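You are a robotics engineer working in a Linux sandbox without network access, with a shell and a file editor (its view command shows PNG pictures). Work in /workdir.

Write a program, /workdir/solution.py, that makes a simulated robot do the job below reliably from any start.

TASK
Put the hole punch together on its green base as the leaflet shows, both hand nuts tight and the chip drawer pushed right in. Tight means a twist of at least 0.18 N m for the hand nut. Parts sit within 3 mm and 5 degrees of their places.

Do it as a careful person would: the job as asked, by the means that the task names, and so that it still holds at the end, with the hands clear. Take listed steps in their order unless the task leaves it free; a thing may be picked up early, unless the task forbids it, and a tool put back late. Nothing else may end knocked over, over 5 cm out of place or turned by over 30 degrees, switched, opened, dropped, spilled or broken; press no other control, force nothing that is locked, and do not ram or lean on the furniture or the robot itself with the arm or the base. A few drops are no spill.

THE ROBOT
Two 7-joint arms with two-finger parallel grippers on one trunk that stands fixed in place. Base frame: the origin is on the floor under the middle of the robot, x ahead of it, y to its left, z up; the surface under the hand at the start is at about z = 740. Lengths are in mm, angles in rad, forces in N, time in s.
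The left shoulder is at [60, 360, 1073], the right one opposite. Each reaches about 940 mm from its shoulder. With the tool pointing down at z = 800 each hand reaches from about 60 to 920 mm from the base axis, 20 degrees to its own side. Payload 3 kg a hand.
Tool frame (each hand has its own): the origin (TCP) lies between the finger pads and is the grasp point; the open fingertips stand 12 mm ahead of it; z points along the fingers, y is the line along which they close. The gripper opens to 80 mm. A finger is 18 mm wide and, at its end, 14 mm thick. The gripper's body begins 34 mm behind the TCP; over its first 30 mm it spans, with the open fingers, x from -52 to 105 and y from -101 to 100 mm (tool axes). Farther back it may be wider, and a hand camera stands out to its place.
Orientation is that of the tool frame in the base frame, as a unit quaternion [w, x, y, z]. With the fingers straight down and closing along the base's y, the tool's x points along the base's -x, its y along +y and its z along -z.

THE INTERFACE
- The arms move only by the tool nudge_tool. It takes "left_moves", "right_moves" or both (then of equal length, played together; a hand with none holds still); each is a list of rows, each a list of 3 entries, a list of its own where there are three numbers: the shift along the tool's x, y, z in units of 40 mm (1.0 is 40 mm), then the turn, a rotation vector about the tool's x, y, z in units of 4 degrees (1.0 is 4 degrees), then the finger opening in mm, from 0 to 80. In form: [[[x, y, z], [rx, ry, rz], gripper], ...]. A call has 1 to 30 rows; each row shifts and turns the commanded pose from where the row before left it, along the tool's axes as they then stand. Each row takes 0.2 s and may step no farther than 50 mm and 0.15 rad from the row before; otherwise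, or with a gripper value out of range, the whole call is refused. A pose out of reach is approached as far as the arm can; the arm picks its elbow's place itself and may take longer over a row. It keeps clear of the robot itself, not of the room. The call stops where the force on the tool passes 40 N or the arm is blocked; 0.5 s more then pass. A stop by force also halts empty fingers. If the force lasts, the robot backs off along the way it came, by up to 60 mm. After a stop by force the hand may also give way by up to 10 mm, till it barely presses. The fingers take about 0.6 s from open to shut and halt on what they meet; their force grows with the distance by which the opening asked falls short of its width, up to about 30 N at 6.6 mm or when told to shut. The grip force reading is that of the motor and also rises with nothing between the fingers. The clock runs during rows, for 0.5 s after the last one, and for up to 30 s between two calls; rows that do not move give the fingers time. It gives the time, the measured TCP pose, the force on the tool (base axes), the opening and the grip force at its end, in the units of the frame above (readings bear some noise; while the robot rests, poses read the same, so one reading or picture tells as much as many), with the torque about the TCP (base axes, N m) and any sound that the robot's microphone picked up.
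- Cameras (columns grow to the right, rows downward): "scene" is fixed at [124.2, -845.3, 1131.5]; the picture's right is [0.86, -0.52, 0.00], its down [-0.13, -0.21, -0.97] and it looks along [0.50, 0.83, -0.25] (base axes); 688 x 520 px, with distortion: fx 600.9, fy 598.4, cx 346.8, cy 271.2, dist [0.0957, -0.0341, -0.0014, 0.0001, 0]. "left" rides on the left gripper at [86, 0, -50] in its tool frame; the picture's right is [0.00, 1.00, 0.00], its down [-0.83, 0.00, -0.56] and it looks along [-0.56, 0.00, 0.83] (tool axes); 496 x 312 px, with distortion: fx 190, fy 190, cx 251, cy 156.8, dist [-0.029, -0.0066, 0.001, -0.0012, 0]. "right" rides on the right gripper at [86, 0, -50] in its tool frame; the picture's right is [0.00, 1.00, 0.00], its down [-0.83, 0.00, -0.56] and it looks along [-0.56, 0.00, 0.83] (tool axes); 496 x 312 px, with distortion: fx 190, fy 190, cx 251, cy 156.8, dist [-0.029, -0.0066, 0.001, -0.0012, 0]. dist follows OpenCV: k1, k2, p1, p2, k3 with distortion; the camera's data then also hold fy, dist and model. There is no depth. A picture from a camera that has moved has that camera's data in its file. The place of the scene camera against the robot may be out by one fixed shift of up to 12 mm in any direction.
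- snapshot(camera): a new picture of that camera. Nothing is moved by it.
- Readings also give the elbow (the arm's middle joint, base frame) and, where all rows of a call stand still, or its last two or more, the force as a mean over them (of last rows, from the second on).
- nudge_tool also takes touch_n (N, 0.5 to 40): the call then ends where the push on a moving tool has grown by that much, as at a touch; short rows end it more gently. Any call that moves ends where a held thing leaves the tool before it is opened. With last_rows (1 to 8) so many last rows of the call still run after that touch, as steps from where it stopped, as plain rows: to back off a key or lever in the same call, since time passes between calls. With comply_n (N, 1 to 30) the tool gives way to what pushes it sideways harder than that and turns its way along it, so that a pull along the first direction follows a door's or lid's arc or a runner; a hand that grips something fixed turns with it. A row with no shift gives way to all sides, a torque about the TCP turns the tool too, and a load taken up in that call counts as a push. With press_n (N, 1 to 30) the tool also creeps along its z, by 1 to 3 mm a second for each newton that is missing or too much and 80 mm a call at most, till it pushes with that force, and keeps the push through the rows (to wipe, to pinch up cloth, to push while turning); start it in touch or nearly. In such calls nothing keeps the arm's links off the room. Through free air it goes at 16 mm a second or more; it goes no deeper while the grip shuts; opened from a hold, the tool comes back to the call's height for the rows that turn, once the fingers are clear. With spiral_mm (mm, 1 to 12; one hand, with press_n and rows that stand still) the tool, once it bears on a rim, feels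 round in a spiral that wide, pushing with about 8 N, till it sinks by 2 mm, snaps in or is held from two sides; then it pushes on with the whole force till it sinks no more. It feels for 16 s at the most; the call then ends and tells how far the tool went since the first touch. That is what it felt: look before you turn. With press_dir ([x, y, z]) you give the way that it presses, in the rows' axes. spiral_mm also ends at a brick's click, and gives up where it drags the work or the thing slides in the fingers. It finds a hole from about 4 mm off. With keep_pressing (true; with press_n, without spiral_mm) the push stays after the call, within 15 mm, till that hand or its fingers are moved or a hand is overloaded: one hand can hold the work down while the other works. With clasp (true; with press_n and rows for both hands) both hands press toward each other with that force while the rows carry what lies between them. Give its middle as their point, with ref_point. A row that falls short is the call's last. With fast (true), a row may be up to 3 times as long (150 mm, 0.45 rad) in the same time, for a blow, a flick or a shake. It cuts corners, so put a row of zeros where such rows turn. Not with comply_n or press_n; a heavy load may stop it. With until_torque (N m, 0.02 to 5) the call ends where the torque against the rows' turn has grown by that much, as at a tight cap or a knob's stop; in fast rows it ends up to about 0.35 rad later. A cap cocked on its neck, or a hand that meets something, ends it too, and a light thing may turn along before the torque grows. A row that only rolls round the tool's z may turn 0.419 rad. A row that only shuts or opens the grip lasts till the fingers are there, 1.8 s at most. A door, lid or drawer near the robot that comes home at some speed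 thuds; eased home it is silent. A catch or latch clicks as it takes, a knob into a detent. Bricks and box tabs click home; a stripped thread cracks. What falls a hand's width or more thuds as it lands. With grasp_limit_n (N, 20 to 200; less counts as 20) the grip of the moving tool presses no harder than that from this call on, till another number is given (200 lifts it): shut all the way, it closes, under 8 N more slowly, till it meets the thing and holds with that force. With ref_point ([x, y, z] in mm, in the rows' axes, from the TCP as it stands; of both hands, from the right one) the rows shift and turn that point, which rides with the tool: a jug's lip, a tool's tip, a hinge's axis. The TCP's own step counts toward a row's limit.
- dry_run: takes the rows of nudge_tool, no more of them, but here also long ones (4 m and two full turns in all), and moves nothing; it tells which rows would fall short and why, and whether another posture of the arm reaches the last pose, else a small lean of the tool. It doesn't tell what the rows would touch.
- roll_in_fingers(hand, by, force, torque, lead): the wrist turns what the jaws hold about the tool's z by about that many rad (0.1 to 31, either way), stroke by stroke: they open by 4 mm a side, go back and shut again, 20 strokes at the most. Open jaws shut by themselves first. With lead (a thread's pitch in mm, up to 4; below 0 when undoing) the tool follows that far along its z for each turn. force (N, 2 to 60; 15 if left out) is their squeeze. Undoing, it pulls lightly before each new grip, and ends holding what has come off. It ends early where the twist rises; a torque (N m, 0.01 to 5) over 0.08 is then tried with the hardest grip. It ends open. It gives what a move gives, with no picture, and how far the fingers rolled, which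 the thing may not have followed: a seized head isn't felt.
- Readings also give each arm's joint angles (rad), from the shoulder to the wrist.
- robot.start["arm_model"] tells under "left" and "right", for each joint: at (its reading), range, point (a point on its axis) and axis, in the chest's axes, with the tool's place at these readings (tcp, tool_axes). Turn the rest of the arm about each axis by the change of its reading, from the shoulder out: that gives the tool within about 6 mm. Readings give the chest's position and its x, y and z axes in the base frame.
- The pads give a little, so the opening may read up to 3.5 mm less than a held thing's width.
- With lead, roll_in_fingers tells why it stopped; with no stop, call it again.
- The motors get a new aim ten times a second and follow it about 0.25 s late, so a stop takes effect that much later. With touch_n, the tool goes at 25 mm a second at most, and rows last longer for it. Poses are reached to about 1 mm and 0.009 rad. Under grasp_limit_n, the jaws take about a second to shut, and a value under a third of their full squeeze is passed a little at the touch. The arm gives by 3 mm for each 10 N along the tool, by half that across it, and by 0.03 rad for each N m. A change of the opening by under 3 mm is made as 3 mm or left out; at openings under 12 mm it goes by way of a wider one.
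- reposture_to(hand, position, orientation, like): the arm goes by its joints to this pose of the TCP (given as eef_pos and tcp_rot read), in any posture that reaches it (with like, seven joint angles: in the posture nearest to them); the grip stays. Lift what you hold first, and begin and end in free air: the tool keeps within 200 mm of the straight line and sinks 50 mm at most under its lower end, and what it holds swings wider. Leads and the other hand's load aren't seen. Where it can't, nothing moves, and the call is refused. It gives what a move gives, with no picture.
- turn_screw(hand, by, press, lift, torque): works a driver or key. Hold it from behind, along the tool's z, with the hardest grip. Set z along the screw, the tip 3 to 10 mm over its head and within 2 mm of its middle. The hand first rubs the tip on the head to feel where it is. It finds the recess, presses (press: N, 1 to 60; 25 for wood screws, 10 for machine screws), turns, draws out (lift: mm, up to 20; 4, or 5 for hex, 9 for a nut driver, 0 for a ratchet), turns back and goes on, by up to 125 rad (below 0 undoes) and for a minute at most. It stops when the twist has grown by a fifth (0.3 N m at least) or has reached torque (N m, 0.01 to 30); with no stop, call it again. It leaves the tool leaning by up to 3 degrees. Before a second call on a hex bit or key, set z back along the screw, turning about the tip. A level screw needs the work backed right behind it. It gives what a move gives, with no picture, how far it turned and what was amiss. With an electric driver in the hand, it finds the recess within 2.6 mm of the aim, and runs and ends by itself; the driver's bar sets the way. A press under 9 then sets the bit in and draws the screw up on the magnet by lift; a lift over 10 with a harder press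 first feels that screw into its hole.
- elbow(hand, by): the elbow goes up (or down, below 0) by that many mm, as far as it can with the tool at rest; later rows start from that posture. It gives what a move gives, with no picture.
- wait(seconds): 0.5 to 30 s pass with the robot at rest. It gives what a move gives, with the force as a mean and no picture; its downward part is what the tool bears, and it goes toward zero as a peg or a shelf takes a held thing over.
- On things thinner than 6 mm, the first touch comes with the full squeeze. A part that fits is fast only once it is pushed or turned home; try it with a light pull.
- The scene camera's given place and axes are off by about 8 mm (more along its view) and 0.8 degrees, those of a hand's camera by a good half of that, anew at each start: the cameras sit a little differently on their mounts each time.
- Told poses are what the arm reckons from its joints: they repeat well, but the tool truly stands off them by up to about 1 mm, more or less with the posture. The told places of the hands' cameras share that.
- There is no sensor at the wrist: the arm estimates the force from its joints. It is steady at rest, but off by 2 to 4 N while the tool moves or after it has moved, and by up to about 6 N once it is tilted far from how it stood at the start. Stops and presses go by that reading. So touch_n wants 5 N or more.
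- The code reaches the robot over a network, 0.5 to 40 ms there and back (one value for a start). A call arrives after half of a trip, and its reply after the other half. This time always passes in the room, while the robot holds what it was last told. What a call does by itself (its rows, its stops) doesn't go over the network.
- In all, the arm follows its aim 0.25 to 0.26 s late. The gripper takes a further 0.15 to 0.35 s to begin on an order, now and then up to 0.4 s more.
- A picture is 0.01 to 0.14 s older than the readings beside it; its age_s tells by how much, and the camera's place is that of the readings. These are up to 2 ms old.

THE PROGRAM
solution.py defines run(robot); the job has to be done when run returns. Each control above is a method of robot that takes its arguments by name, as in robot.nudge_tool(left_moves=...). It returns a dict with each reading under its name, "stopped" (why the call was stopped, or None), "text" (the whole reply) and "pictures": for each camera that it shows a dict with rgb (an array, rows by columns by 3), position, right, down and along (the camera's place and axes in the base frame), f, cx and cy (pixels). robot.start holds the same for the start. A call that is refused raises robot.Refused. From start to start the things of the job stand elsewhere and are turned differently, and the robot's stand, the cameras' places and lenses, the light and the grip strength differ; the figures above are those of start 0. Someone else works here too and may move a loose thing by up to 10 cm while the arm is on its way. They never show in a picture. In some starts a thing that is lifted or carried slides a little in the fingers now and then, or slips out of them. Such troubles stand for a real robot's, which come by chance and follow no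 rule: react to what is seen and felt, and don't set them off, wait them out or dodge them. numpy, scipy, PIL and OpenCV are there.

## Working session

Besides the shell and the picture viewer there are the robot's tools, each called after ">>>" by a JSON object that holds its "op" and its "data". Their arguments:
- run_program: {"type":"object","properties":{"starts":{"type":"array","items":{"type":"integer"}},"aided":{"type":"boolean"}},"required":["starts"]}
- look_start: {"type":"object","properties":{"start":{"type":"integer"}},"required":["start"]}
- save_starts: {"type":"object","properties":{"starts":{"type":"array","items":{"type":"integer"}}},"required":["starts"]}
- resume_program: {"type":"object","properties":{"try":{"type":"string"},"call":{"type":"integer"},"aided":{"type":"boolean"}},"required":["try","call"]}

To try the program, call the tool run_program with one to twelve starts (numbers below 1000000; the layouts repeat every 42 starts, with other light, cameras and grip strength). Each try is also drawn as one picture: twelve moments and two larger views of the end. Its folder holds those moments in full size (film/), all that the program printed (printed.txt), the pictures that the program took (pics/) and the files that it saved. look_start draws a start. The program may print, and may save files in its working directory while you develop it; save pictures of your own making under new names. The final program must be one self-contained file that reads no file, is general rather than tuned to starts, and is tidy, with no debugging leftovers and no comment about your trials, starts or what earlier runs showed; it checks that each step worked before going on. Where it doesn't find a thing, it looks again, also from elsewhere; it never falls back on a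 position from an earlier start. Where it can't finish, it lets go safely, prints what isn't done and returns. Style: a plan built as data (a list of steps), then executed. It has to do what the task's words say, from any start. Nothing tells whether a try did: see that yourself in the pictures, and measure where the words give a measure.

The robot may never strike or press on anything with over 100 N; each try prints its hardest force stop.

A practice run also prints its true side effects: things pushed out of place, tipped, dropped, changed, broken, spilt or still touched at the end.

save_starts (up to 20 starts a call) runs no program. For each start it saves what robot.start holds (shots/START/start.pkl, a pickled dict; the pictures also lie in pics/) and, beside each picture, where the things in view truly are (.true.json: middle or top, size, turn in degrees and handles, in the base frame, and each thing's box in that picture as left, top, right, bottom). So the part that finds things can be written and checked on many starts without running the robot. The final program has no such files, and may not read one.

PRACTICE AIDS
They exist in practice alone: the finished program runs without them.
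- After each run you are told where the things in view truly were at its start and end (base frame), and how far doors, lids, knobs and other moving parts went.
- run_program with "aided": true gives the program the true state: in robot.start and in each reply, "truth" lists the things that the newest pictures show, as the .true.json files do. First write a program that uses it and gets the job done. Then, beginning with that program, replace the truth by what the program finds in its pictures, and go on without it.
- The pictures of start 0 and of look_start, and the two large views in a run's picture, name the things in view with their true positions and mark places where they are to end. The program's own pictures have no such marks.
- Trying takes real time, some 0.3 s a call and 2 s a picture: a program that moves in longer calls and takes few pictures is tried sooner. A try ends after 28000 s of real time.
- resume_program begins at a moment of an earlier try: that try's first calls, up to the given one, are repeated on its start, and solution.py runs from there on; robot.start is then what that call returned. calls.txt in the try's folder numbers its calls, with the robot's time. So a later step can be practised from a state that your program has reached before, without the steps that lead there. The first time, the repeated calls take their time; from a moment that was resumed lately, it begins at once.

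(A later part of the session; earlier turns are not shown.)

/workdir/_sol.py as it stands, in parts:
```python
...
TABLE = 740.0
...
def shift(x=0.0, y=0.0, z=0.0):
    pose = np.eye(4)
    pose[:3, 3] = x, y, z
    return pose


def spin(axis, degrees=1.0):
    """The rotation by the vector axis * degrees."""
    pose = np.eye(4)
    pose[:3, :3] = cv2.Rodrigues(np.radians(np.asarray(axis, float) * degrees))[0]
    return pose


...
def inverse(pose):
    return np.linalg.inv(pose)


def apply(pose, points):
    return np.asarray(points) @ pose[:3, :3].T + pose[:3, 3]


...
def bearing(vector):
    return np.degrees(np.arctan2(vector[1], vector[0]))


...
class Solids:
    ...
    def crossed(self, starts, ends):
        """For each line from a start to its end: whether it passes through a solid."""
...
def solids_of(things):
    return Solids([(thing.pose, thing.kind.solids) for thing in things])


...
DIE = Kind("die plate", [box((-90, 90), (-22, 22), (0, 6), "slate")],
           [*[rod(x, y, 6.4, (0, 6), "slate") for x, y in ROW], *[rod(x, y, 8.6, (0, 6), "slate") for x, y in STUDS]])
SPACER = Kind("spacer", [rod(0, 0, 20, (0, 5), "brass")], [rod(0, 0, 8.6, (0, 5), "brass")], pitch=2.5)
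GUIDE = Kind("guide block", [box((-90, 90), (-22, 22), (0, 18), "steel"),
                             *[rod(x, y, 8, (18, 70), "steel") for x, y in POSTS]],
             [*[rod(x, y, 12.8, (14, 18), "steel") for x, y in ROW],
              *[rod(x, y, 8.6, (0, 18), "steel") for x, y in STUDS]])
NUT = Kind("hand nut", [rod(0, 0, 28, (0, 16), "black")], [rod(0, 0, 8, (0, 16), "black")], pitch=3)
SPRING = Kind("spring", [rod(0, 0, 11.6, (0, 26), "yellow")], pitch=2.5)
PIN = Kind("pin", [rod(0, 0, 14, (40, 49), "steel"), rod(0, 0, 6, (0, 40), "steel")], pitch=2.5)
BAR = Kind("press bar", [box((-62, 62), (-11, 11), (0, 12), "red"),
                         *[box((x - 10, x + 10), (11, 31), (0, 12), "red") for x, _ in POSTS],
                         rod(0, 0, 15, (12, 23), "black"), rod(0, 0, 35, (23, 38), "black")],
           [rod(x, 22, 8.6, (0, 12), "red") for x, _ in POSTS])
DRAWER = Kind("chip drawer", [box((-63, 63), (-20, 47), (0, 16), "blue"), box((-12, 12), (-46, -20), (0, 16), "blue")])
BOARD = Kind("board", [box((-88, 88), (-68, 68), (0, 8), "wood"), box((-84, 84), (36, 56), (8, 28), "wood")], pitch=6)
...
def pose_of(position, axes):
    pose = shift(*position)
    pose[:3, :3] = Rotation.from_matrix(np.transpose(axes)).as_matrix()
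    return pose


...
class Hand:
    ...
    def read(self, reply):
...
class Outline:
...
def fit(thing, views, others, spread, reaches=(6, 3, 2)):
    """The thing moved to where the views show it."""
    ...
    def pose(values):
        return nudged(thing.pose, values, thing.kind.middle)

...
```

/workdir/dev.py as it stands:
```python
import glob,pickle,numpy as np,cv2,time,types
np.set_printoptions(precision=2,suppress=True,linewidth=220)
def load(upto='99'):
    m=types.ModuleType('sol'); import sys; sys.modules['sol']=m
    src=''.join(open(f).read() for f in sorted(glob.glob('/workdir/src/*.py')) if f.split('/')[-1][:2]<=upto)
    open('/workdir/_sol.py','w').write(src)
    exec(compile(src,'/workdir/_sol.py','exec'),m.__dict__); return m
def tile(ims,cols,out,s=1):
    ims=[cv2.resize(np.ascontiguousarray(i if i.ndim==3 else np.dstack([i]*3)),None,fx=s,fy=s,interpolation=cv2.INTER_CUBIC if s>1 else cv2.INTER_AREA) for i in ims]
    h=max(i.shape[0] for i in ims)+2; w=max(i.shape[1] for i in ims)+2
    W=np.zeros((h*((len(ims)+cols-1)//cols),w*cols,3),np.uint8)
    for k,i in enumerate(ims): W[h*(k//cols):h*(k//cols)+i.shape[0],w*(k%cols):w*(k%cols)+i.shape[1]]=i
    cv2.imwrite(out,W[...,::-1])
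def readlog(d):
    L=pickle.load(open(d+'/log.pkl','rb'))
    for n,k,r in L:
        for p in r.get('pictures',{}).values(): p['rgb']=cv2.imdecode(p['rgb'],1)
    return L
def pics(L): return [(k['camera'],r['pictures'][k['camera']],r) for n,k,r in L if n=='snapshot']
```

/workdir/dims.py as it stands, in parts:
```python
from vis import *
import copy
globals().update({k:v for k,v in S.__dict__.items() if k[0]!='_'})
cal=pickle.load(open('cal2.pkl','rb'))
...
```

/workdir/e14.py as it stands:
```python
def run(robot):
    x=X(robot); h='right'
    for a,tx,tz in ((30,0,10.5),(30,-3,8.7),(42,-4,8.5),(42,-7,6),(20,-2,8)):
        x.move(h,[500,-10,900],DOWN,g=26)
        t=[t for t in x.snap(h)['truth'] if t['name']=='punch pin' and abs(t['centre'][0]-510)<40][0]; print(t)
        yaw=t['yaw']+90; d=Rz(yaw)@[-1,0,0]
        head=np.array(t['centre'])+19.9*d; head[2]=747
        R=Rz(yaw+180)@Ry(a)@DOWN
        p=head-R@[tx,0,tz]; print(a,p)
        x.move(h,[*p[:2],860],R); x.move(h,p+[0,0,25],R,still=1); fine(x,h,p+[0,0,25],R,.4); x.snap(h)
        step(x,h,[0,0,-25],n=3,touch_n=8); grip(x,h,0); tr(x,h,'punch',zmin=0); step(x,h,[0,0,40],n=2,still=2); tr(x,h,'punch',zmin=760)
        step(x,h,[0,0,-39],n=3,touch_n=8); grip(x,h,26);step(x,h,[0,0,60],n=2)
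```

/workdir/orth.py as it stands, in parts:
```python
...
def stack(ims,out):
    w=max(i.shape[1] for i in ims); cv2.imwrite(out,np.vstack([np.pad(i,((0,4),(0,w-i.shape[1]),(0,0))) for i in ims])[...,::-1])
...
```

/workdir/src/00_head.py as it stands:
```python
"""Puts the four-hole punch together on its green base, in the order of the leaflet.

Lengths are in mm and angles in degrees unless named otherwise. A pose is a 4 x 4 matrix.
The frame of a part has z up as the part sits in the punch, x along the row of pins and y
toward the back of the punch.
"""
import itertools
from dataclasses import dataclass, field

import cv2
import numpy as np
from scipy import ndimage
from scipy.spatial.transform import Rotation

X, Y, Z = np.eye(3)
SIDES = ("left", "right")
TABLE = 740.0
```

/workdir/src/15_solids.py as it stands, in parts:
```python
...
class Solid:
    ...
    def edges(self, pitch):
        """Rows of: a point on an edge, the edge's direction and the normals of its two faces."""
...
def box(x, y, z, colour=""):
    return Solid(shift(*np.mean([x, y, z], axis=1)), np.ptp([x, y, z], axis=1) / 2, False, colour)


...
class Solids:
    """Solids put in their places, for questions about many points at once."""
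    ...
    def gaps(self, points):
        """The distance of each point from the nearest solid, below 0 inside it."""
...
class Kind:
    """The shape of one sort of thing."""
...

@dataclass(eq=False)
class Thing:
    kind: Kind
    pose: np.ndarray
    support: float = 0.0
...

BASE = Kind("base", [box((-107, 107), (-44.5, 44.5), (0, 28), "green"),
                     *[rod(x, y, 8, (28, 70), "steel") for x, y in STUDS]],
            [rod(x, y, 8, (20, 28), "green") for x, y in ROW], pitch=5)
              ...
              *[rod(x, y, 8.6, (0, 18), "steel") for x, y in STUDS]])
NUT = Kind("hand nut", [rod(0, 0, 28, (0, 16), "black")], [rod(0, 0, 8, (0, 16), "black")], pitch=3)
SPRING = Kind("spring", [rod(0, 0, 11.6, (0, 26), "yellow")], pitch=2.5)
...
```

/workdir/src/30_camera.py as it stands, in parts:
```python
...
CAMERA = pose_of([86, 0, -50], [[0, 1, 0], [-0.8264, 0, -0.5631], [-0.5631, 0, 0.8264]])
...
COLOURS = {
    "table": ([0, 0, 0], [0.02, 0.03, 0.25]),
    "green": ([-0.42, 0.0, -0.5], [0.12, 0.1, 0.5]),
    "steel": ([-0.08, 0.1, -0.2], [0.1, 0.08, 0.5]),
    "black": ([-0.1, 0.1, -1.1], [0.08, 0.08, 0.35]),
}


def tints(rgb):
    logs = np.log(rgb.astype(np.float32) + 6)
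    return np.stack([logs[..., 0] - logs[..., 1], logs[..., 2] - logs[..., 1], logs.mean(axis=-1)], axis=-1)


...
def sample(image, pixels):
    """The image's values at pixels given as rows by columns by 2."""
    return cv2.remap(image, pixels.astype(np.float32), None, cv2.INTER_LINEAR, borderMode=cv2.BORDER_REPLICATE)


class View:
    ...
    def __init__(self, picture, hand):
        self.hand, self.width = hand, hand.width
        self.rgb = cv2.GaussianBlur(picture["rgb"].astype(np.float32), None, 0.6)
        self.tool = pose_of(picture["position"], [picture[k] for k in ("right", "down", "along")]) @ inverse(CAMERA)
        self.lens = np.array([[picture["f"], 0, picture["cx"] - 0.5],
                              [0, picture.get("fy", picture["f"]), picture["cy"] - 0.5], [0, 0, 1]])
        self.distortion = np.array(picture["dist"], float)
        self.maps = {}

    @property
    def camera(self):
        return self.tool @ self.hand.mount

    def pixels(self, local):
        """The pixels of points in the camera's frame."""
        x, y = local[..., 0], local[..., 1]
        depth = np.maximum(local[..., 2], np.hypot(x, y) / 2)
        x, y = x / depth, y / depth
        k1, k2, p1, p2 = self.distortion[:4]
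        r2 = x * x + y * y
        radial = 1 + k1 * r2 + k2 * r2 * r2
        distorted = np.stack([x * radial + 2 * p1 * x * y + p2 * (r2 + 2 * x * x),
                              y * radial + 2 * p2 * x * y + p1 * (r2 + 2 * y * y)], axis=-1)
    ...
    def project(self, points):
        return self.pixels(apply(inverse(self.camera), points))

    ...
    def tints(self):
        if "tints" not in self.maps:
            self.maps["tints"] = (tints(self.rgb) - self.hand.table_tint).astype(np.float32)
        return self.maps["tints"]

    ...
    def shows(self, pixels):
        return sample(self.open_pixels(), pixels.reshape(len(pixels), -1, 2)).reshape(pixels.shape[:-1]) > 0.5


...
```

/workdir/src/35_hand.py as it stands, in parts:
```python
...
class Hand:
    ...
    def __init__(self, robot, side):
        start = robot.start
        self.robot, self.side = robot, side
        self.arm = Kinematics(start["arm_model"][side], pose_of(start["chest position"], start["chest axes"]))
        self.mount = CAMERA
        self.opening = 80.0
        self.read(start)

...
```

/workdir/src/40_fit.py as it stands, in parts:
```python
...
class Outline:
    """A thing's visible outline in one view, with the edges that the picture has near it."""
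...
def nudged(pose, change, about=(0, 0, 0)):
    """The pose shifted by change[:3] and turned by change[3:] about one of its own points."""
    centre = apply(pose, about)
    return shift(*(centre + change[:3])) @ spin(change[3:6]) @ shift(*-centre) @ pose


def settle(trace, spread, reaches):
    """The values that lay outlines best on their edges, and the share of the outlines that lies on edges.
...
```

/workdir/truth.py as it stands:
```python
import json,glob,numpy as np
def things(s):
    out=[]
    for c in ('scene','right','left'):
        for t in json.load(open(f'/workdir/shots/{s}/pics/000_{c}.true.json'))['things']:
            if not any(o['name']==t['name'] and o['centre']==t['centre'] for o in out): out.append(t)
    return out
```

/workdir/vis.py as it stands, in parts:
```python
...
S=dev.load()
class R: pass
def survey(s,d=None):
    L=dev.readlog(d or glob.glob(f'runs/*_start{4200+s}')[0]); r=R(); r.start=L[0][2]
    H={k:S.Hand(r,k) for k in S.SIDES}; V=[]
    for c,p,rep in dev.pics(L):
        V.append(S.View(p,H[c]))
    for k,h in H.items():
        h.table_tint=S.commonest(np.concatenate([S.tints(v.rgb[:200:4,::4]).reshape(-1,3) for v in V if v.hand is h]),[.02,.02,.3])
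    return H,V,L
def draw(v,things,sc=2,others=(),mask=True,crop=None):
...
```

```bash
cd /workdir && sed -i 's/box((-107, 107), (-44.5, 44.5), (0, 28), "green")/box((-107.8, 107.8), (-44.8, 44.8), (0.4, 28), "green")/' src/15_solids.py && cat >> vis.py <<'E'
CAL=pickle.load(open('/workdir/cal3.pkl','rb'))
def calibrated(s):
    H,V,L=survey(s)
    for k in H: H[k].mount=CAL[s][1][k]
    return H,V,L,S.Thing(S.BASE,CAL[s][2])
def truths(L,s=None):
    out=[]
    for t in [t for n,k,r in L for t in r.get('truth',[])]+(things(s) if s is not None else []):
        if not any(o['name']==t['name'] and np.linalg.norm(np.subtract(o['centre'],t['centre']))<4 for o in out): out.append(t)
    return out
E
cat > t.py <<'E'
from vis import *
import collections
T={}
for s in range(42):
    L=dev.readlog(glob.glob(f'runs/*_start{4200+s}')[0]); T[s]=truths(L,s)
pickle.dump(T,open('truth.pkl','wb'))
C=collections.defaultdict(list)
for s in T:
    for n,c in collections.Counter(t['name'] for t in T[s]).items(): C[n].append(c)
for n in C: print(n,collections.Counter(C[n]))
for t in T[0]:
    if t['name'] not in ('punch pin','return spring','hand nut','brass spacer'): print(t)
for n in C:
    P=np.array([np.r_[np.subtract(t['centre'],CAL[s][0][:3,3]),t['yaw'],t['tilt']] for s in T for t in T[s] if t['name']==n]); print(n,P.min(0),P.max(0))
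E
python t.py
```

```text
die plate Counter({1: 42})
guide block Counter({1: 42})
brass spacer Counter({2: 42})
return spring Counter({4: 42})
punch pin Counter({4: 42})
press bar Counter({1: 42})
chip drawer Counter({1: 42})
hand nut Counter({2: 42})
slat rest Counter({1: 6})
parts board Counter({1: 4})
brass letter Counter({2: 1})
locking wedge Counter({1: 2})
{'name': 'die plate', 'centre': [673.0, 255.0, 751.0], 'size': [180.0, 44.0, 6.0], 'yaw': -4.0, 'tilt': 0, 'foot_top_z': [748.0, 754.0]}
{'name': 'guide block', 'centre': [654.0, 386.0, 781.0], 'size': [180.0, 44.0, 70.0], 'yaw': 42.0, 'tilt': 4, 'foot_top_z': [740.0, 822.0]}
{'name': 'press bar', 'centre': [541.0, 89.0, 759.0], 'size': [124.0, 49.0, 38.0], 'yaw': 10.0, 'tilt': 0, 'foot_top_z': [740.0, 778.0]}
{'name': 'chip drawer', 'centre': [799.0, -329.0, 748.0], 'size': [128.0, 94.0, 16.0], 'yaw': -6.0, 'tilt': 0, 'foot_top_z': [740.0, 756.0]}
{'name': 'slat rest', 'centre': [676.0, 293.0, 744.0], 'size': [122.0, 136.0, 8.0], 'yaw': -4.0, 'tilt': 0, 'foot_top_z': [740.0, 748.0], 'box': [262, 291, 319, 318]}
die plate [-177.  143.   11.  -31.    0.] [ 61. 218.  11.  28.   0.]
guide block [-196.  -30.   35. -180.    0.] [112. 328.  43. 180.  17.]
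brass spacer [-165. -292.   18.  -98.    0.] [  30. -219.   18.  -86.    0.]
return spring [-268. -491.    6. -180.    0.] [254. 150.  21. 175.  90.]
punch pin [-255. -500.    5. -177.   13.] [201. 197.  24. 179.  96.]
press bar [-173.  -83.   19. -117.    0.] [134. 130.  19. 153.   0.]
chip drawer [-212. -472.    8. -179.    0.] [ 158. -333.    8.  171.    0.]
hand nut [-113. -384.    8. -179.    0.] [224. -81.  16. 170.  29.]
slat rest [-97. 193.   4. -28.   0.] [ 27. 219.   4.   9.   0.]
parts board [ -48. -218.   14.  -98.    0.] [   3. -182.   14.  -87.    0.]
brass letter [-95. 395.  20. -90.   0.] [-95. 455.  20. -88.   0.]
locking wedge [ 65. 395.  24. -90.   0.] [ 65. 395.  24. -90.   0.]
```

```bash
cd /workdir && cat > t.py <<'E'
from vis import *
globals().update({k:v for k,v in S.__dict__.items() if k[0]!='_'})
T=pickle.load(open('truth.pkl','rb'))
ims=[]
for s in (0,4,9,18,25,33,36):
    H,V,L,b=calibrated(s); c=b.pose[:3,3]
    P=np.stack(np.meshgrid(c[1]+np.arange(700,-700,-2.),c[0]+np.arange(450,-350,-2.),[TABLE]),-1)[:,:,0][...,[1,0,2]]
    acc=[]
    for v in V:
        px=v.project(P); o=v.shows(px); r=P-v.camera[:3,3]; steep=-r[...,2]/np.linalg.norm(r,axis=-1)
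        red,blue,light=v.hand.table_tint
        acc.append((o*steep*steep/np.linalg.norm(r,axis=-1),sample(v.rgb,px)/np.exp(light+np.array([red,0,blue])-(red+blue)/3)*[185,165,145]))
    w=np.array([a[0] for a in acc]); k=w.argmax(0)
    ims.append(np.clip(np.take_along_axis(np.array([a[1] for a in acc]),k[None,...,None],0)[0]*(w.max(0)>0)[...,None],0,255).astype(np.uint8))
im=np.full((400,700,3),255,np.uint8); col={'die plate':(0,0,0),'guide block':(130,130,130),'brass spacer':(200,130,0),'return spring':(230,220,0),'punch pin':(0,200,200),'press bar':(255,0,0),'chip drawer':(0,0,255),'hand nut':(160,0,160)}
for s in T:
    for t in T[s]:
        if t['name'] in col:
            d=np.subtract(t['centre'],CAL[s][0][:3,3]); cv2.circle(im,(int((700-d[1])/2),int((450-d[0])/2)),3,col[t['name']],-1)
cv2.rectangle(im,(296,203),(404,247),(0,130,0),1)
dev.tile(ims+[im],2,'v/a.png')
E
python t.py
```

```text
(no output)
```

View /workdir/v/a.png

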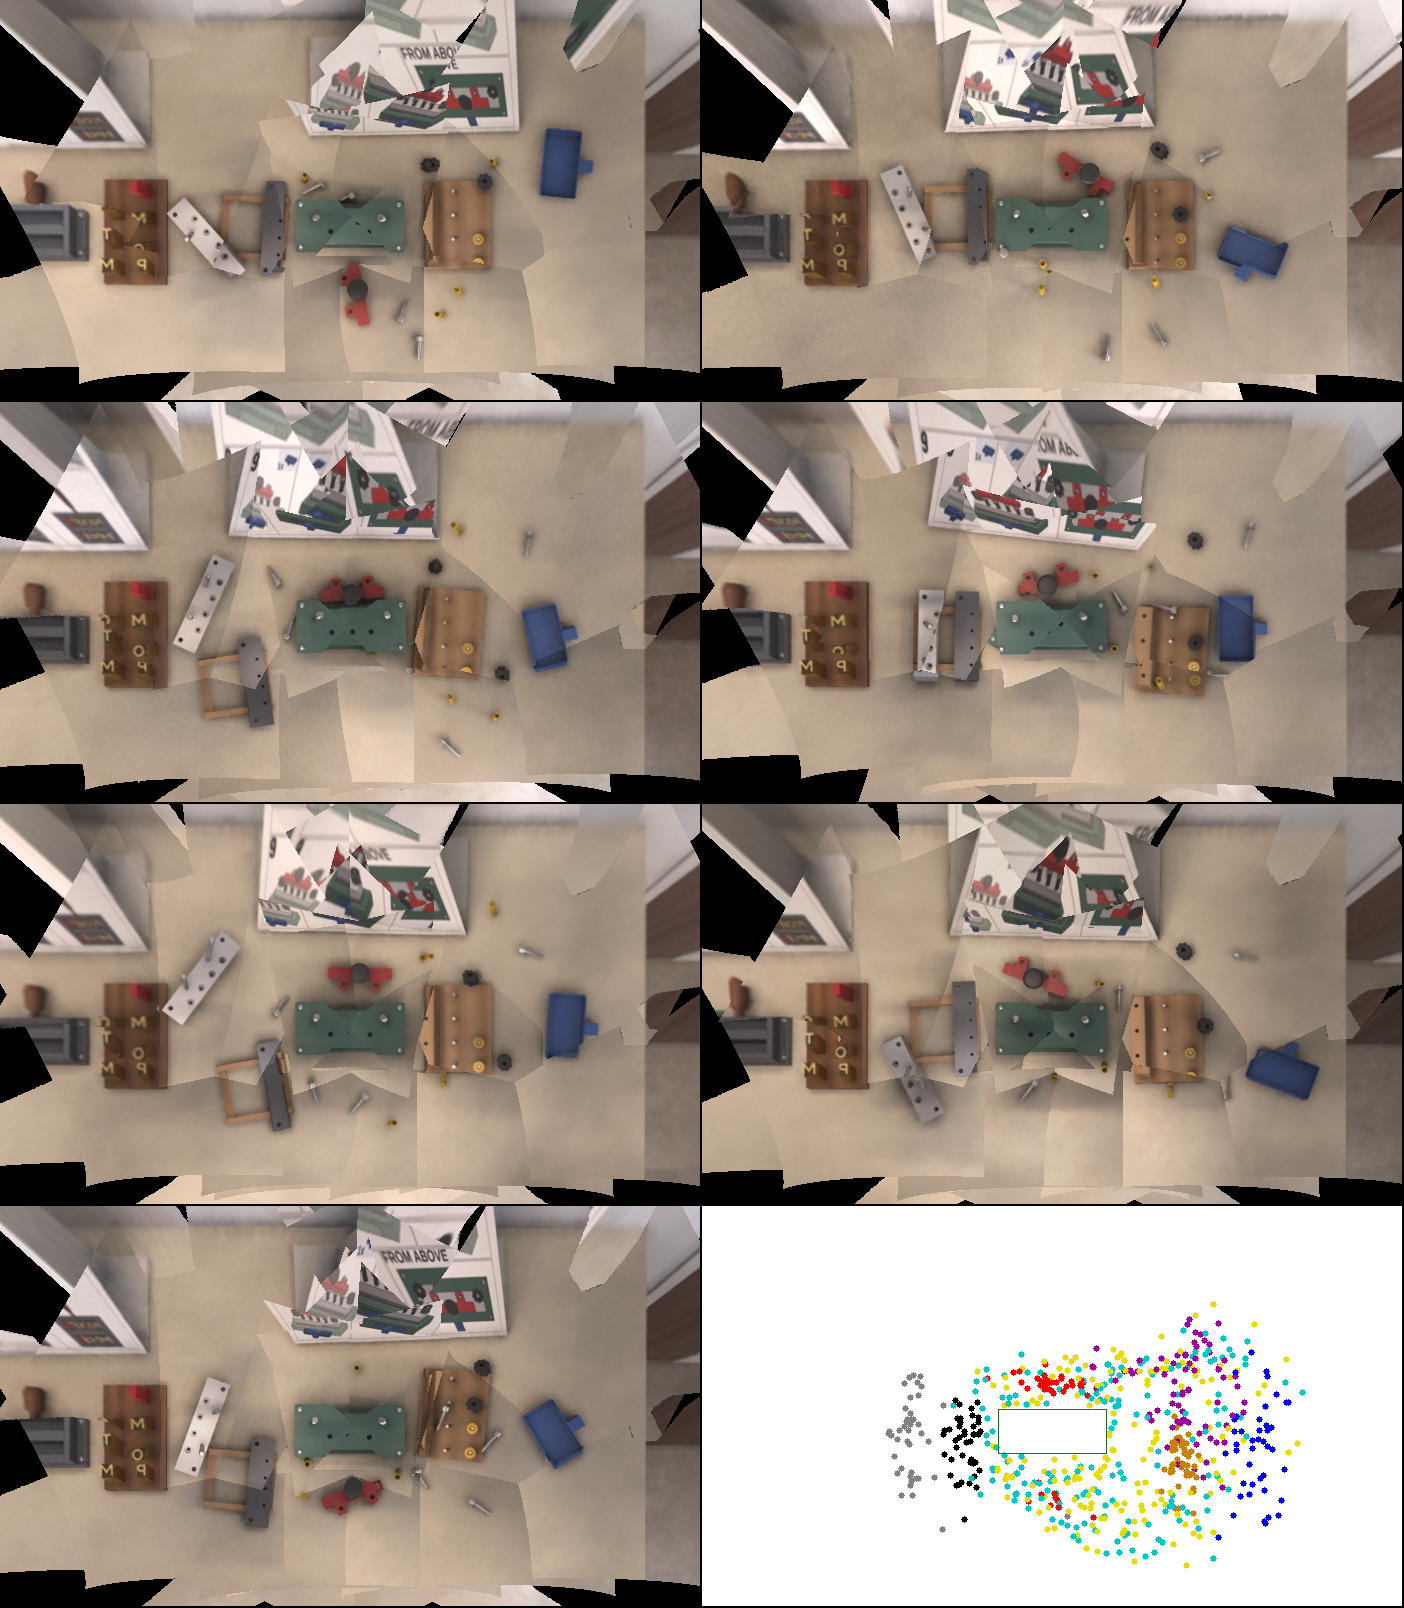

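```bash
cd /workdir && python - <<'E'
s=open('src/30_camera.py').read()
a=s.index('    "table": ('); b=s.index("}\n\n\ndef tints")
s=s[:a]+'''    "table": ([0, 0, 0], [0.02, 0.03, 0.25]),
    "green": ([-0.42, 0.0, -0.5], [0.12, 0.1, 0.5]),
    "steel": ([-0.08, 0.1, -0.2], [0.1, 0.08, 0.5]),
    "black": ([-0.1, 0.1, -1.1], [0.08, 0.08, 0.35]),
    "slate": ([-0.12, 0.16, -0.7], [0.08, 0.08, 0.35]),
    "red": ([0.7, 0.1, -0.6], [0.2, 0.1, 0.4]),
    "blue": ([-0.5, 0.55, -0.7], [0.2, 0.2, 0.4]),
    "yellow": ([0.1, -0.7, -0.5], [0.1, 0.3, 0.4]),
    "brass": ([0.1, -0.5, -0.3], [0.1, 0.3, 0.4]),
    "wood": ([0.2, -0.2, -0.3], [0.1, 0.1, 0.4]),
'''+s[b:]
open('src/30_camera.py','w').write(s)
E
cat >> vis.py <<'E'
TR=pickle.load(open('/workdir/truth.pkl','rb'))
KN={'die plate':S.DIE,'guide block':S.GUIDE,'brass spacer':S.SPACER,'return spring':S.SPRING,'punch pin':S.PIN,'press bar':S.BAR,'chip drawer':S.DRAWER,'hand nut':S.NUT}
def true_thing(t):
    k=KN[t['name']]; R=S.spin(S.Z,t['yaw'])
    if t['tilt']>60: R=R@S.spin(S.X,t['tilt'])
    th=S.Thing(k,S.shift(*t['centre'])@R@S.shift(*-k.middle)); th.tilt=t['tilt']; return th
def true_things(s,T=None):
    T=[true_thing(t) for t in (T or TR[s]) if t['name'] in KN]
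    a,b=sorted([t for t in T if t.kind is S.SPACER],key=lambda t:t.pose[0,3])
    board=S.Thing(S.BOARD,S.shift(*b.pose[:2,3],740)@S.spin(S.Z,S.bearing(b.pose[:3,0])+90)@S.shift(22,46,0)); board.tilt=0
    return T+[board]
def best_views(V,t,others,n=4):
    sc=[]
    for v in V:
        p=S.apply(t.pose,t.kind.points[::max(1,len(t.kind.points)//40)]); e=v.camera[:3,3]
        sc.append((v.shows(v.project(p))&~S.solids_of(others).crossed(p,e)).mean()**2/np.linalg.norm(t.middle-e))
    return [V[i] for i in np.argsort(sc)[::-1][:n] if sc[i]>0]
E
cat > t.py <<'E'
from vis import *
globals().update({k:v for k,v in S.__dict__.items() if k[0]!='_'})
ims=[]
H,V,L,b=calibrated(4); T=true_things(4)+[b]
for k in (BOARD,DIE,GUIDE,BAR,DRAWER,NUT,SPACER,SPRING,PIN):
    t=[t for t in T if t.kind is k and (t.tilt<20)!=(k is PIN)][0]; O=[o for o in T if o is not t]; vs=best_views(V,t,O)
    f=fit(t,vs,O,[2,2,1,3,3,2] if k is GUIDE else [2,2,1,.1,.1,2]); print(k.name,f.middle-t.middle,'%.2f'%f.support)
    for v in vs[:2]:
        sc=int(np.clip(np.linalg.norm(t.middle-v.camera[:3,3])/k.radius*.85,2,9)); ims.append(draw(v,[f],sc,O,False,330))
dev.tile(ims,6,'v/a.png')
E
python t.py
```

```text
board [ 0.66 -1.75 -0.08] 0.21
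die plate [-0.49  0.69  1.46] 0.31
guide block [-0.67  2.11 -0.27] 0.25
press bar [ 0.97 -0.68 -0.77] 0.38
chip drawer [ 0.98 -1.24 -0.36] 0.48
hand nut [ 0.28 -1.25  0.6 ] 0.42
spacer [ 0.4  -1.24  0.65] 0.24
spring [-0.82  1.15 -0.12] 0.30
pin [ 0.62 -1.69 -0.14] 0.15
```

View /workdir/v/a.png

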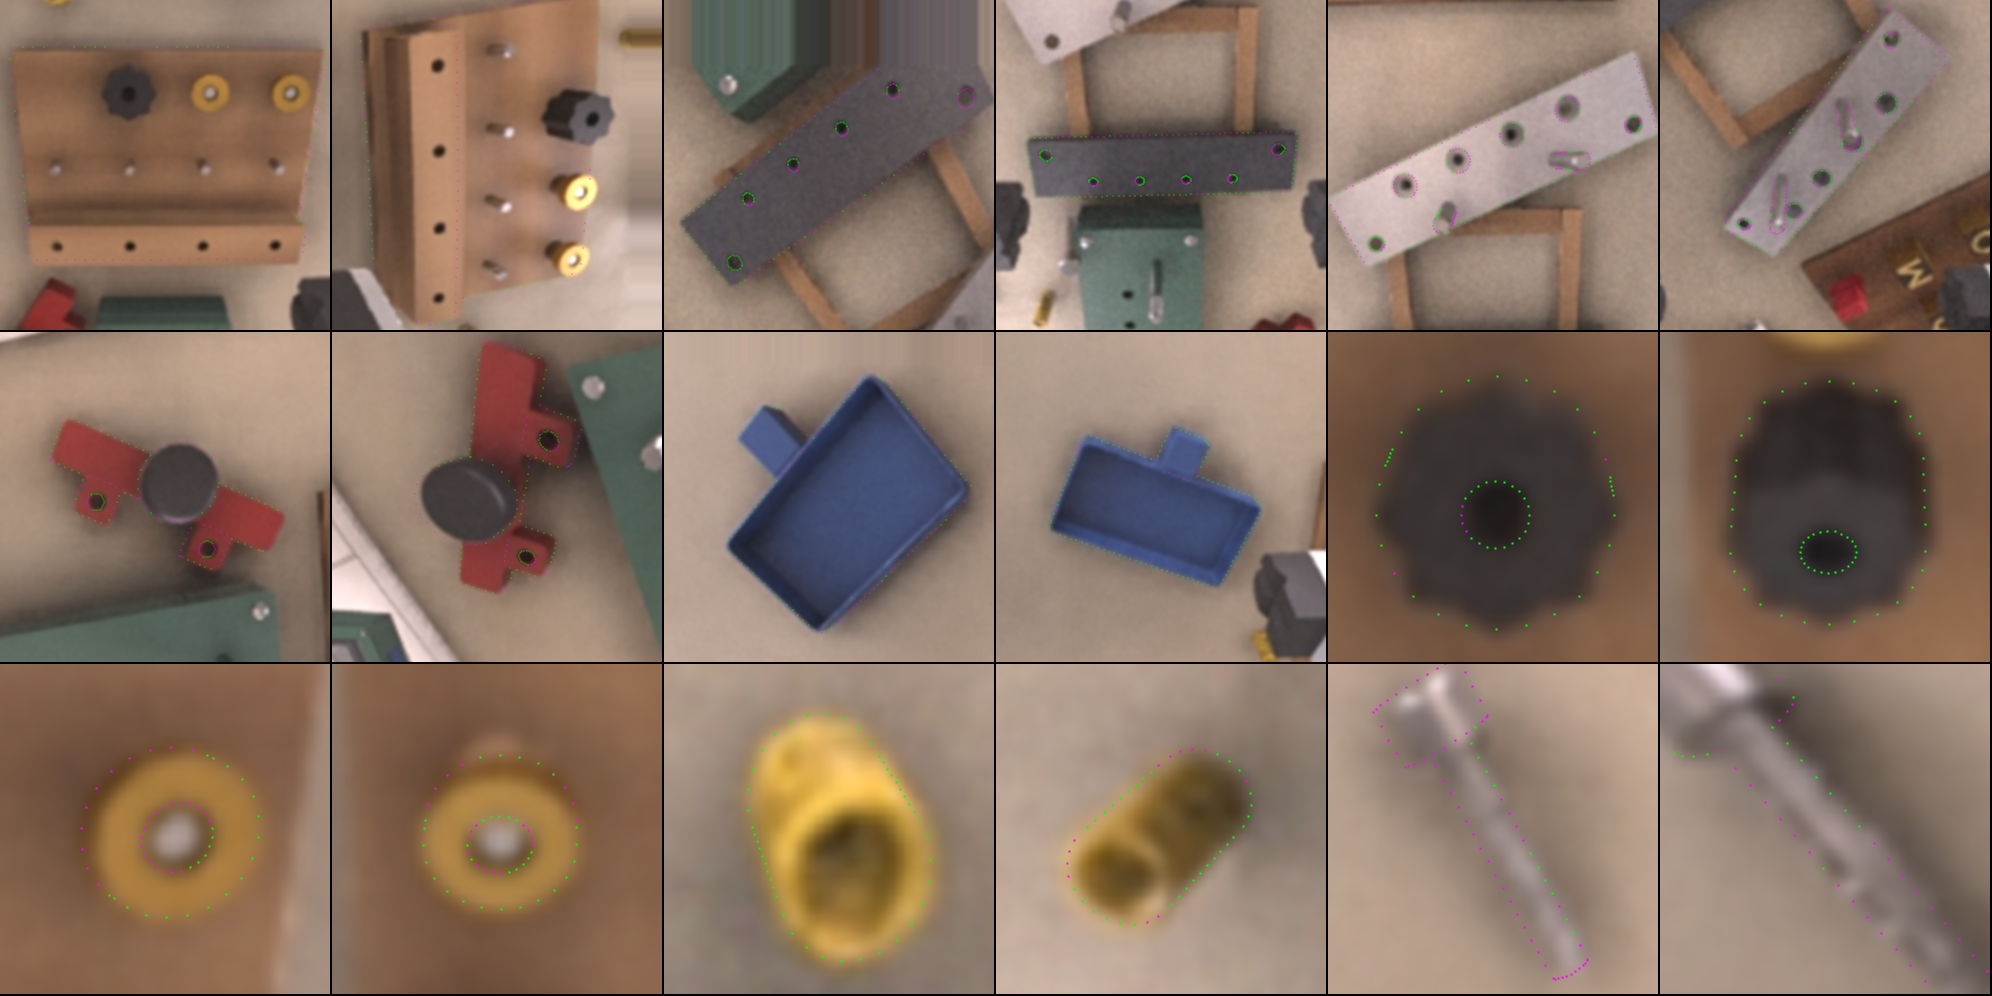

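```bash
cd /workdir && python - <<'E'
s=open('src/30_camera.py').read()
s=s.replace('''        self.tool = pose_of(picture["position"], [picture[k] for k in ("right", "down", "along")]) @ inverse(CAMERA)''','''        self.told = pose_of(picture["position"], [picture[k] for k in ("right", "down", "along")]) @ inverse(CAMERA)''')
s=s.replace('''    @property
    def camera(self):''','''    @property
    def tool(self):
        return self.hand.offset @ self.told

    @property
    def camera(self):''')
open('src/30_camera.py','w').write(s)
s=open('src/35_hand.py').read()
s=s.replace("        self.mount = CAMERA\n","        self.mount, self.offset = CAMERA, np.eye(4)\n")
open('src/35_hand.py','w').write(s)
s=open('src/15_solids.py').read()
s+='''PADS = Kind("pads", [box((-9.47, 9.47), (y, y + 7.74), (-4.74, 9.33), "black") for y in (-48.74, 41)], pitch=0.4)
PADS.keep_edges(np.abs(PADS.edges[:, 0, 1]) > 42.5)
'''
s=s.replace('''

@dataclass(eq=False)
class Thing:''','''
    def keep_edges(self, chosen):
        self.edges, self.edge_colours, self.rim = self.edges[chosen], self.edge_colours[chosen], self.rim[chosen]


@dataclass(eq=False)
class Thing:''')
open('src/15_solids.py','w').write(s)
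s=open('src/00_head.py').read()
s=s.replace("import itertools","import copy\nimport itertools")
open('src/00_head.py','w').write(s)
s=open('src/40_fit.py').read()
s+='''

def calibrate(base, views):
    """Finds the base, each camera's place on its gripper and each arm's offset, all at once.

    The base ties the views together; the finger pads, fully open, tie the camera to the tool.
    """
    hands = list(dict.fromkeys(view.hand for view in views))
    nothing = solids_of([])
    pad_views = []
    for hand in hands:
        own = [view for view in views if view.hand is hand]
        pad_views.append(copy.copy(own[0]))
        pad_views[-1].rgb = np.mean([view.rgb for view in own], axis=0)
        pad_views[-1].maps = {"open": np.ones(own[0].rgb.shape[:2], np.float32)}

    def mounting(values, hand):
        change = values[6 + 9 * hands.index(hand):][:9]
        return shift(*change[6:]), CAMERA @ nudged(np.eye(4), change)

    def base_in_camera(values, view):
        offset, mount = mounting(values, view.hand)
        return inverse(offset @ view.told @ mount) @ nudged(base.pose, values)

    def adopt(values):
        for hand in hands:
            hand.offset, hand.mount = mounting(values, hand)
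        for view in views:
            view.maps.pop("open", None)

    def trace(values, reach):
        adopt(values)
        traced = [(Outline(view, BASE, nudged(base.pose, values), nothing, reach),
                   lambda v, view=view: base_in_camera(v, view)) for view in views]
        return traced + [(Outline(view, PADS, view.tool, nothing, reach),
                          lambda v, view=view: inverse(mounting(v, view.hand)[1])) for view in pad_views if reach < 10]

    spread = [20, 20, 0, 0, 0, 10] + [5, 5, 10, 0.7, 0.7, 0.7, 0.5, 0.5, 0.5] * len(hands)
    values, support = settle(trace, spread, (16, 10, 6, 6, 3, 2))
    adopt(values)
    return Thing(BASE, nudged(base.pose, values), support)
'''
open('src/40_fit.py','w').write(s)
s=open('vis.py').read()
s=s.replace("cal3.pkl","cal4.pkl").replace("H[k].mount=CAL[s][1][k]","H[k].offset,H[k].mount=CAL[s][1][k]")
open('vis.py','w').write(s)
E
cp cal3.pkl cal4.pkl; cat > t.py <<'E'
from vis import *
globals().update({k:v for k,v in S.__dict__.items() if k[0]!='_'})
old=pickle.load(open('cal3.pkl','rb')); out={}; E=[]
for s in range(42):
    H,V,L=survey(s); true=old[s][0]; t=time.time()
    b=calibrate(Thing(BASE,nudged(true,np.random.randn(6)*[5,5,0,0,0,1.5])),V)
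    out[s]=(true,{k:(h.offset,h.mount) for k,h in H.items()},b.pose)
    E.append(np.r_[b.pose[:2,3]-true[:2,3],b.support,H['left'].offset[:3,3],H['right'].offset[:3,3],[np.linalg.norm((h.mount@inverse(old[s][1][k]))[:3,3]) for k,h in H.items()],time.time()-t])
E=np.array(E); print(E.mean(0),E.std(0),E.min(0),E.max(0),sep='\n')
pickle.dump(out,open('cal4.pkl','wb'))
E
python t.py
cat > col.py <<'E'
from vis import *
import collections
globals().update({k:v for k,v in S.__dict__.items() if k[0]!='_'})
C=collections.defaultdict(list); FT={}; ERR=collections.defaultdict(list)
rng=np.random.default_rng(0)
for s in range(42):
    H,V,L,b=calibrated(s); T=true_things(s); b.tilt=0; F=[b]
    for t in T:
        O=[o for o in T+[b] if o is not t]
        if t.tilt>5 and not(t.kind is PIN and t.tilt>80): continue
        f=fit(t,best_views(V,t,O),O,[1,1,.5,3,3,1] if t.kind is GUIDE else [1,1,.3,0,0,1],(3,2)); F.append(f); ERR[t.kind.name].append(np.r_[f.middle-t.middle,f.support])
    for f in F:
        O=[o for o in T+[b] if np.linalg.norm(o.middle-f.middle)>5]
        for v in best_views(V,f,O,5):
            for so in f.kind.solids[:2] if f.kind is PIN else f.kind.solids[:1]:
                loc=rng.uniform(-1,1,(300,3))*(so.half-1.5).clip(.5); 
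                if so.round: loc=loc[np.hypot(*loc[:,:2].T)<so.half[0]-1.5]
                if f.kind is SPACER: loc=loc[np.hypot(*loc[:,:2].T)>5.5]*[1,1,0]+[0,0,2]
                p=apply(f.pose@so.pose,loc); px=v.project(p)
                ok=v.shows(px)&~Solids([(o.pose,o.kind.solids) for o in O]+[(f.pose,[x for x in f.kind.solids if x.colour!=so.colour])]).crossed(p,v.camera[:3,3])
                if ok.any(): C[f.kind.name].append(sample(v.tints(),px[ok][:,None])[:60,0])
    for v in V:
        p=b.pose[:3,3]+rng.uniform([-250,-500,0],[140,150,0],(1500,3)); px=v.project(p); al=solids_of(T+[b]); g=al.gaps(p)
        ok=v.shows(px)&(g>3)&~al.crossed(p,v.camera[:3,3])&(np.linalg.norm(p-v.camera[:3,3],axis=1)<350)
        for n,m in (('table',ok&(g>15)),('near',ok&(g<8))):
            if m.any(): C[n].append(sample(v.tints(),px[m][:,None])[:100,0])
for n in ERR: print(n,np.mean(ERR[n],0),np.std(ERR[n],0))
C={k:np.concatenate(v) for k,v in C.items()}; pickle.dump(C,open('colours.pkl','wb'))
ims=[]
for n,c in C.items():
    print(n,len(c),*[np.percentile(c[:,i],[2,16,50,84,98]) for i in range(3)])
    for i,j,r in ((0,1,[[-1,1.2],[-1.3,.9]]),(2,1,[[-1.8,.7],[-1.3,.9]])):
        h=np.histogram2d(c[:,i],c[:,j],220,r)[0].T[::-1]; im=np.dstack([(np.log1p(h)/np.log1p(h.max())*255).astype(np.uint8)]*3)
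        im[int(220*.9/2.2)]|=np.uint8([80,0,0]); im[:,int(-220*r[0][0]/np.ptp(r[0]))]|=np.uint8([80,0,0]); cv2.putText(im,n,(3,14),0,.5,(0,255,0)); ims.append(im)
dev.tile(ims,8,'v/a.png')
E
python col.py
```

```text
[ 0.07 -0.27  0.5   0.14 -0.07 -0.66 -0.14  0.07  0.28  0.07  0.09  1.76]
[0.48 0.35 0.02 0.51 0.6  0.43 0.51 0.6  0.42 0.04 0.06 0.04]
[-1.03 -1.18  0.46 -1.04 -1.41 -2.1  -1.35 -0.98 -0.65  0.01  0.01  1.72]
[1.1  0.51 0.55 1.36 0.98 0.47 1.04 1.4  1.4  0.19 0.32 1.89]
die plate [ 0.02 -0.09 -0.28  0.43] [0.59 0.42 0.2  0.05]
guide block [ 0.05 -0.27 -0.11  0.27] [0.59 0.49 0.33 0.03]
spacer [-0.04 -0.07  0.38  0.24] [0.55 0.47 0.19 0.04]
spring [ 0.08 -0.19 -0.16  0.41] [0.55 0.47 0.16 0.04]
pin [ 0.1  -0.22 -0.03  0.16] [0.6  0.47 0.19 0.04]
press bar [ 0.09 -0.16 -0.24  0.46] [0.55 0.47 0.19 0.02]
chip drawer [ 0.16 -0.23 -0.12  0.54] [0.58 0.48 0.31 0.05]
hand nut [-0.03 -0.14 -0.19  0.41] [0.53 0.44 0.2  0.04]
board [ 0.23 -0.56 -0.51  0.23] [0.64 0.54 0.23 0.03]
base 12600 [-0.32 -0.3  -0.28 -0.26 -0.2 ] [-0.01  0.01  0.03  0.05  0.08] [-0.94 -0.69 -0.55 -0.45 -0.33]Traceback (most recent call last):
  File "/workdir/col.py", line 34, in <module>
    im[int(220*.9/2.2)]|=np.uint8([80,0,0]); im[:,int(-220*r[0][0]/np.ptp(r[0]))]|=np.uint8([80,0,0]); cv2.putText(im,n,(3,14),0,.5,(0,255,0)); ims.append(im)
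                                                                                                       ~~~~~~~~~~~^^^^^^^^^^^^^^^^^^^^^^^^^^^^
cv2.error: OpenCV(4.12.0) :-1: error: (-5:Bad argument) in function 'putText'
> Overload resolution failed:
>  - Layout of the output array img is incompatible with cv::Mat
>  - Expected Ptr<cv::UMat> for argument 'img'
```

View /workdir/v/a.png

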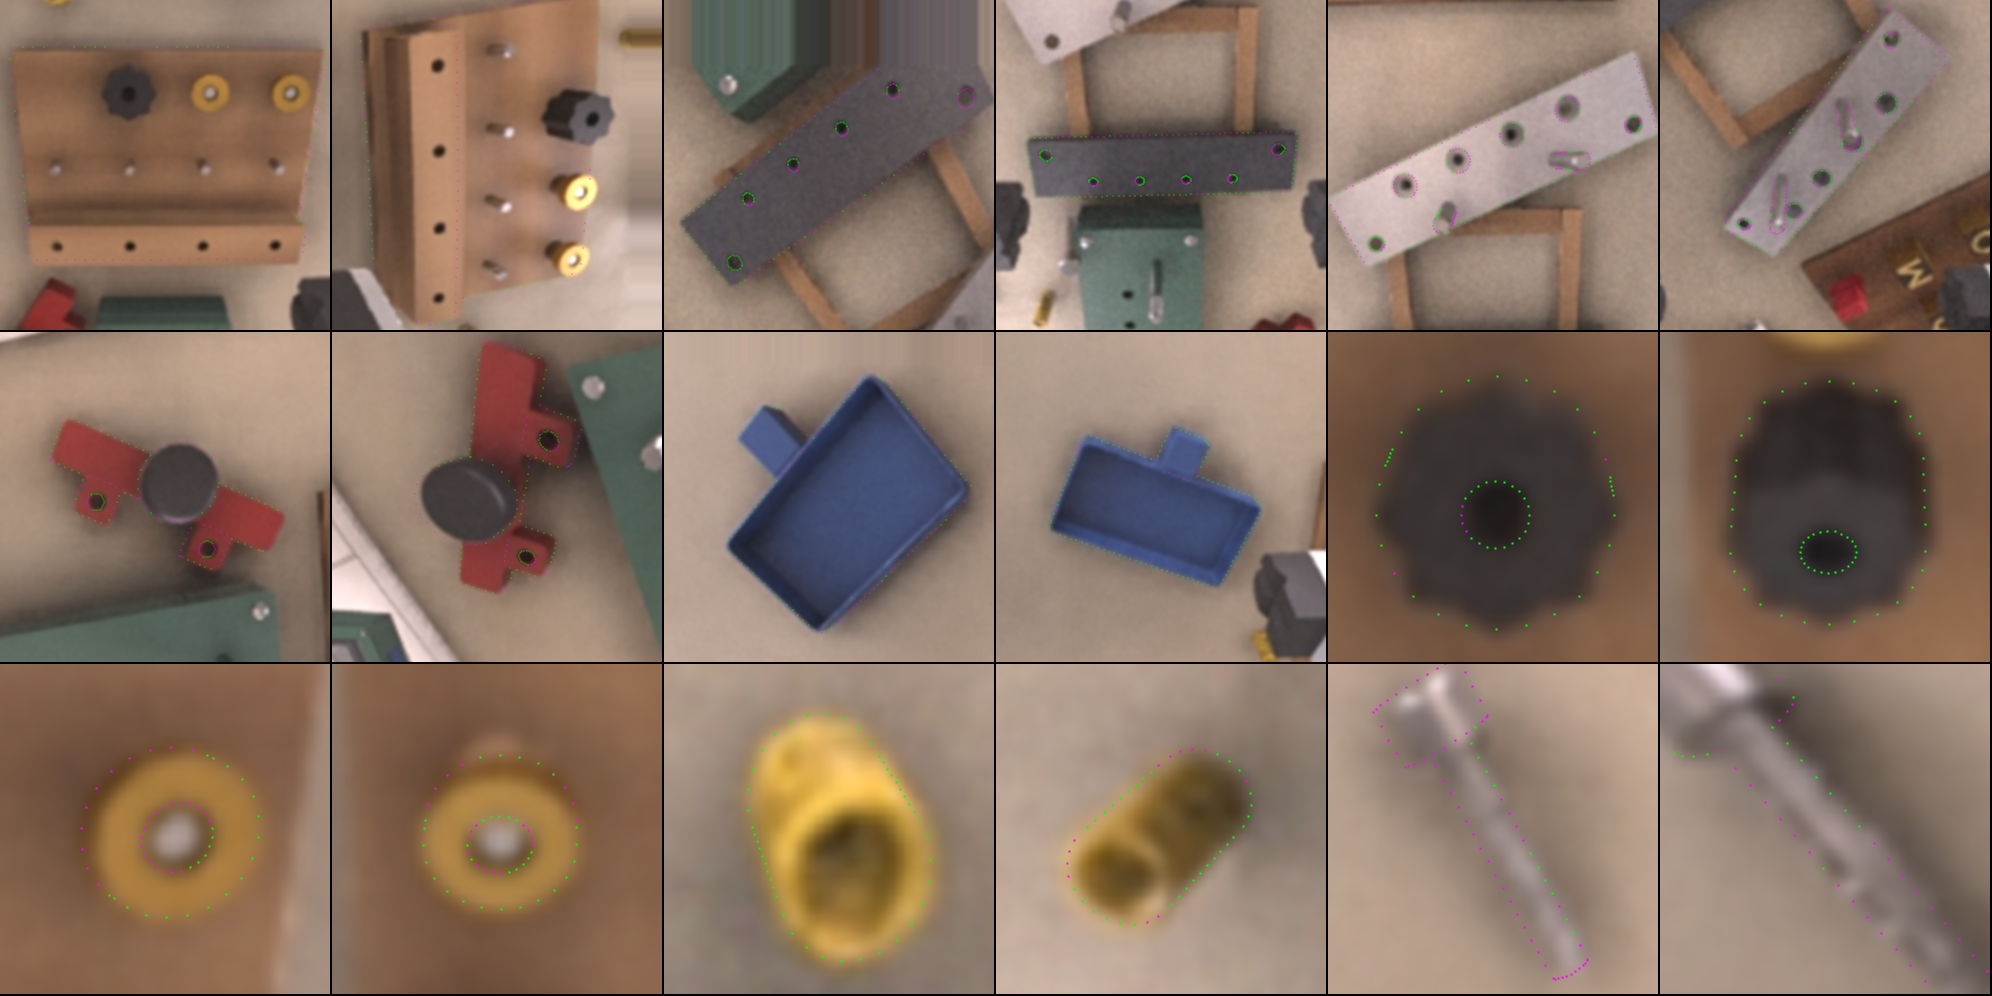

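```bash
cd /workdir && cat > t2.py <<'E'
import pickle,numpy as np,cv2,dev
C=pickle.load(open('colours.pkl','rb')); ims=[]
for n,c in C.items():
    print(n,len(c),*[np.percentile(c[:,i],[2,16,50,84,98]) for i in range(3)])
    for i,j,r in ((0,1,[[-1,1.2],[-1.3,.9]]),(2,1,[[-1.8,.7],[-1.3,.9]])):
        h=np.histogram2d(c[:,i],c[:,j],220,r)[0].T[::-1]; im=np.ascontiguousarray(np.dstack([(np.log1p(h)/np.log1p(h.max())*255).astype(np.uint8)]*3))
        im[int(220*.9/2.2)]|=np.uint8([80,0,0]); im[:,int(-220*r[0][0]/np.ptp(r[0]))]|=np.uint8([80,0,0]); cv2.putText(im,n,(3,14),0,.5,(0,255,0)); ims.append(im)
dev.tile(ims,8,'v/a.png')
E
python t2.py
```

```text
base 12600 [-0.32 -0.3  -0.28 -0.26 -0.2 ] [-0.01  0.01  0.03  0.05  0.08] [-0.94 -0.69 -0.55 -0.45 -0.33]
die plate 12600 [-0.1  -0.08 -0.07 -0.05 -0.03] [0.1  0.13 0.16 0.17 0.19] [-1.08 -0.78 -0.65 -0.53 -0.27]
guide block 9900 [-0.08 -0.06 -0.04 -0.03  0.01] [0.02 0.08 0.12 0.14 0.16] [-0.66 -0.26 -0.07  0.08  0.26]
spacer 25200 [-0.03  0.06  0.13  0.16  0.18] [-0.55 -0.49 -0.43 -0.31 -0.21] [-0.84 -0.58 -0.3  -0.03  0.3 ]
spring 48613 [0.05 0.09 0.11 0.13 0.16] [-0.79 -0.64 -0.51 -0.37 -0.19] [-1.25 -0.83 -0.58 -0.36 -0.16]
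pin 96553 [-0.1  -0.07 -0.05 -0.02  0.02] [-0.    0.07  0.1   0.13  0.16] [-0.67 -0.39 -0.17  0.06  0.3 ]
press bar 12600 [0.29 0.52 0.65 0.75 0.87] [0.04 0.06 0.09 0.11 0.14] [-1.3  -0.97 -0.73 -0.56 -0.42]
chip drawer 10892 [-0.35 -0.31 -0.27 -0.23 -0.16] [0.35 0.44 0.49 0.52 0.56] [-1.14 -0.89 -0.72 -0.56 -0.28]
hand nut 15479 [-0.09 -0.06 -0.05 -0.02  0.02] [0.04 0.09 0.12 0.14 0.17] [-1.55 -1.25 -1.03 -0.89 -0.65]
board 12600 [0.08 0.14 0.16 0.18 0.21] [-0.2  -0.17 -0.14 -0.1   0.  ] [-1.   -0.72 -0.39 -0.21 -0.06]
table 58894 [-0.03 -0.01 -0.    0.01  0.03] [-0.04 -0.02  0.    0.02  0.04] [-0.35 -0.14  0.    0.11  0.21]
near 13364 [-0.07 -0.02  0.01  0.02  0.08] [-0.05 -0.02 -0.    0.03  0.08] [-0.89 -0.53 -0.29 -0.1   0.07]
```

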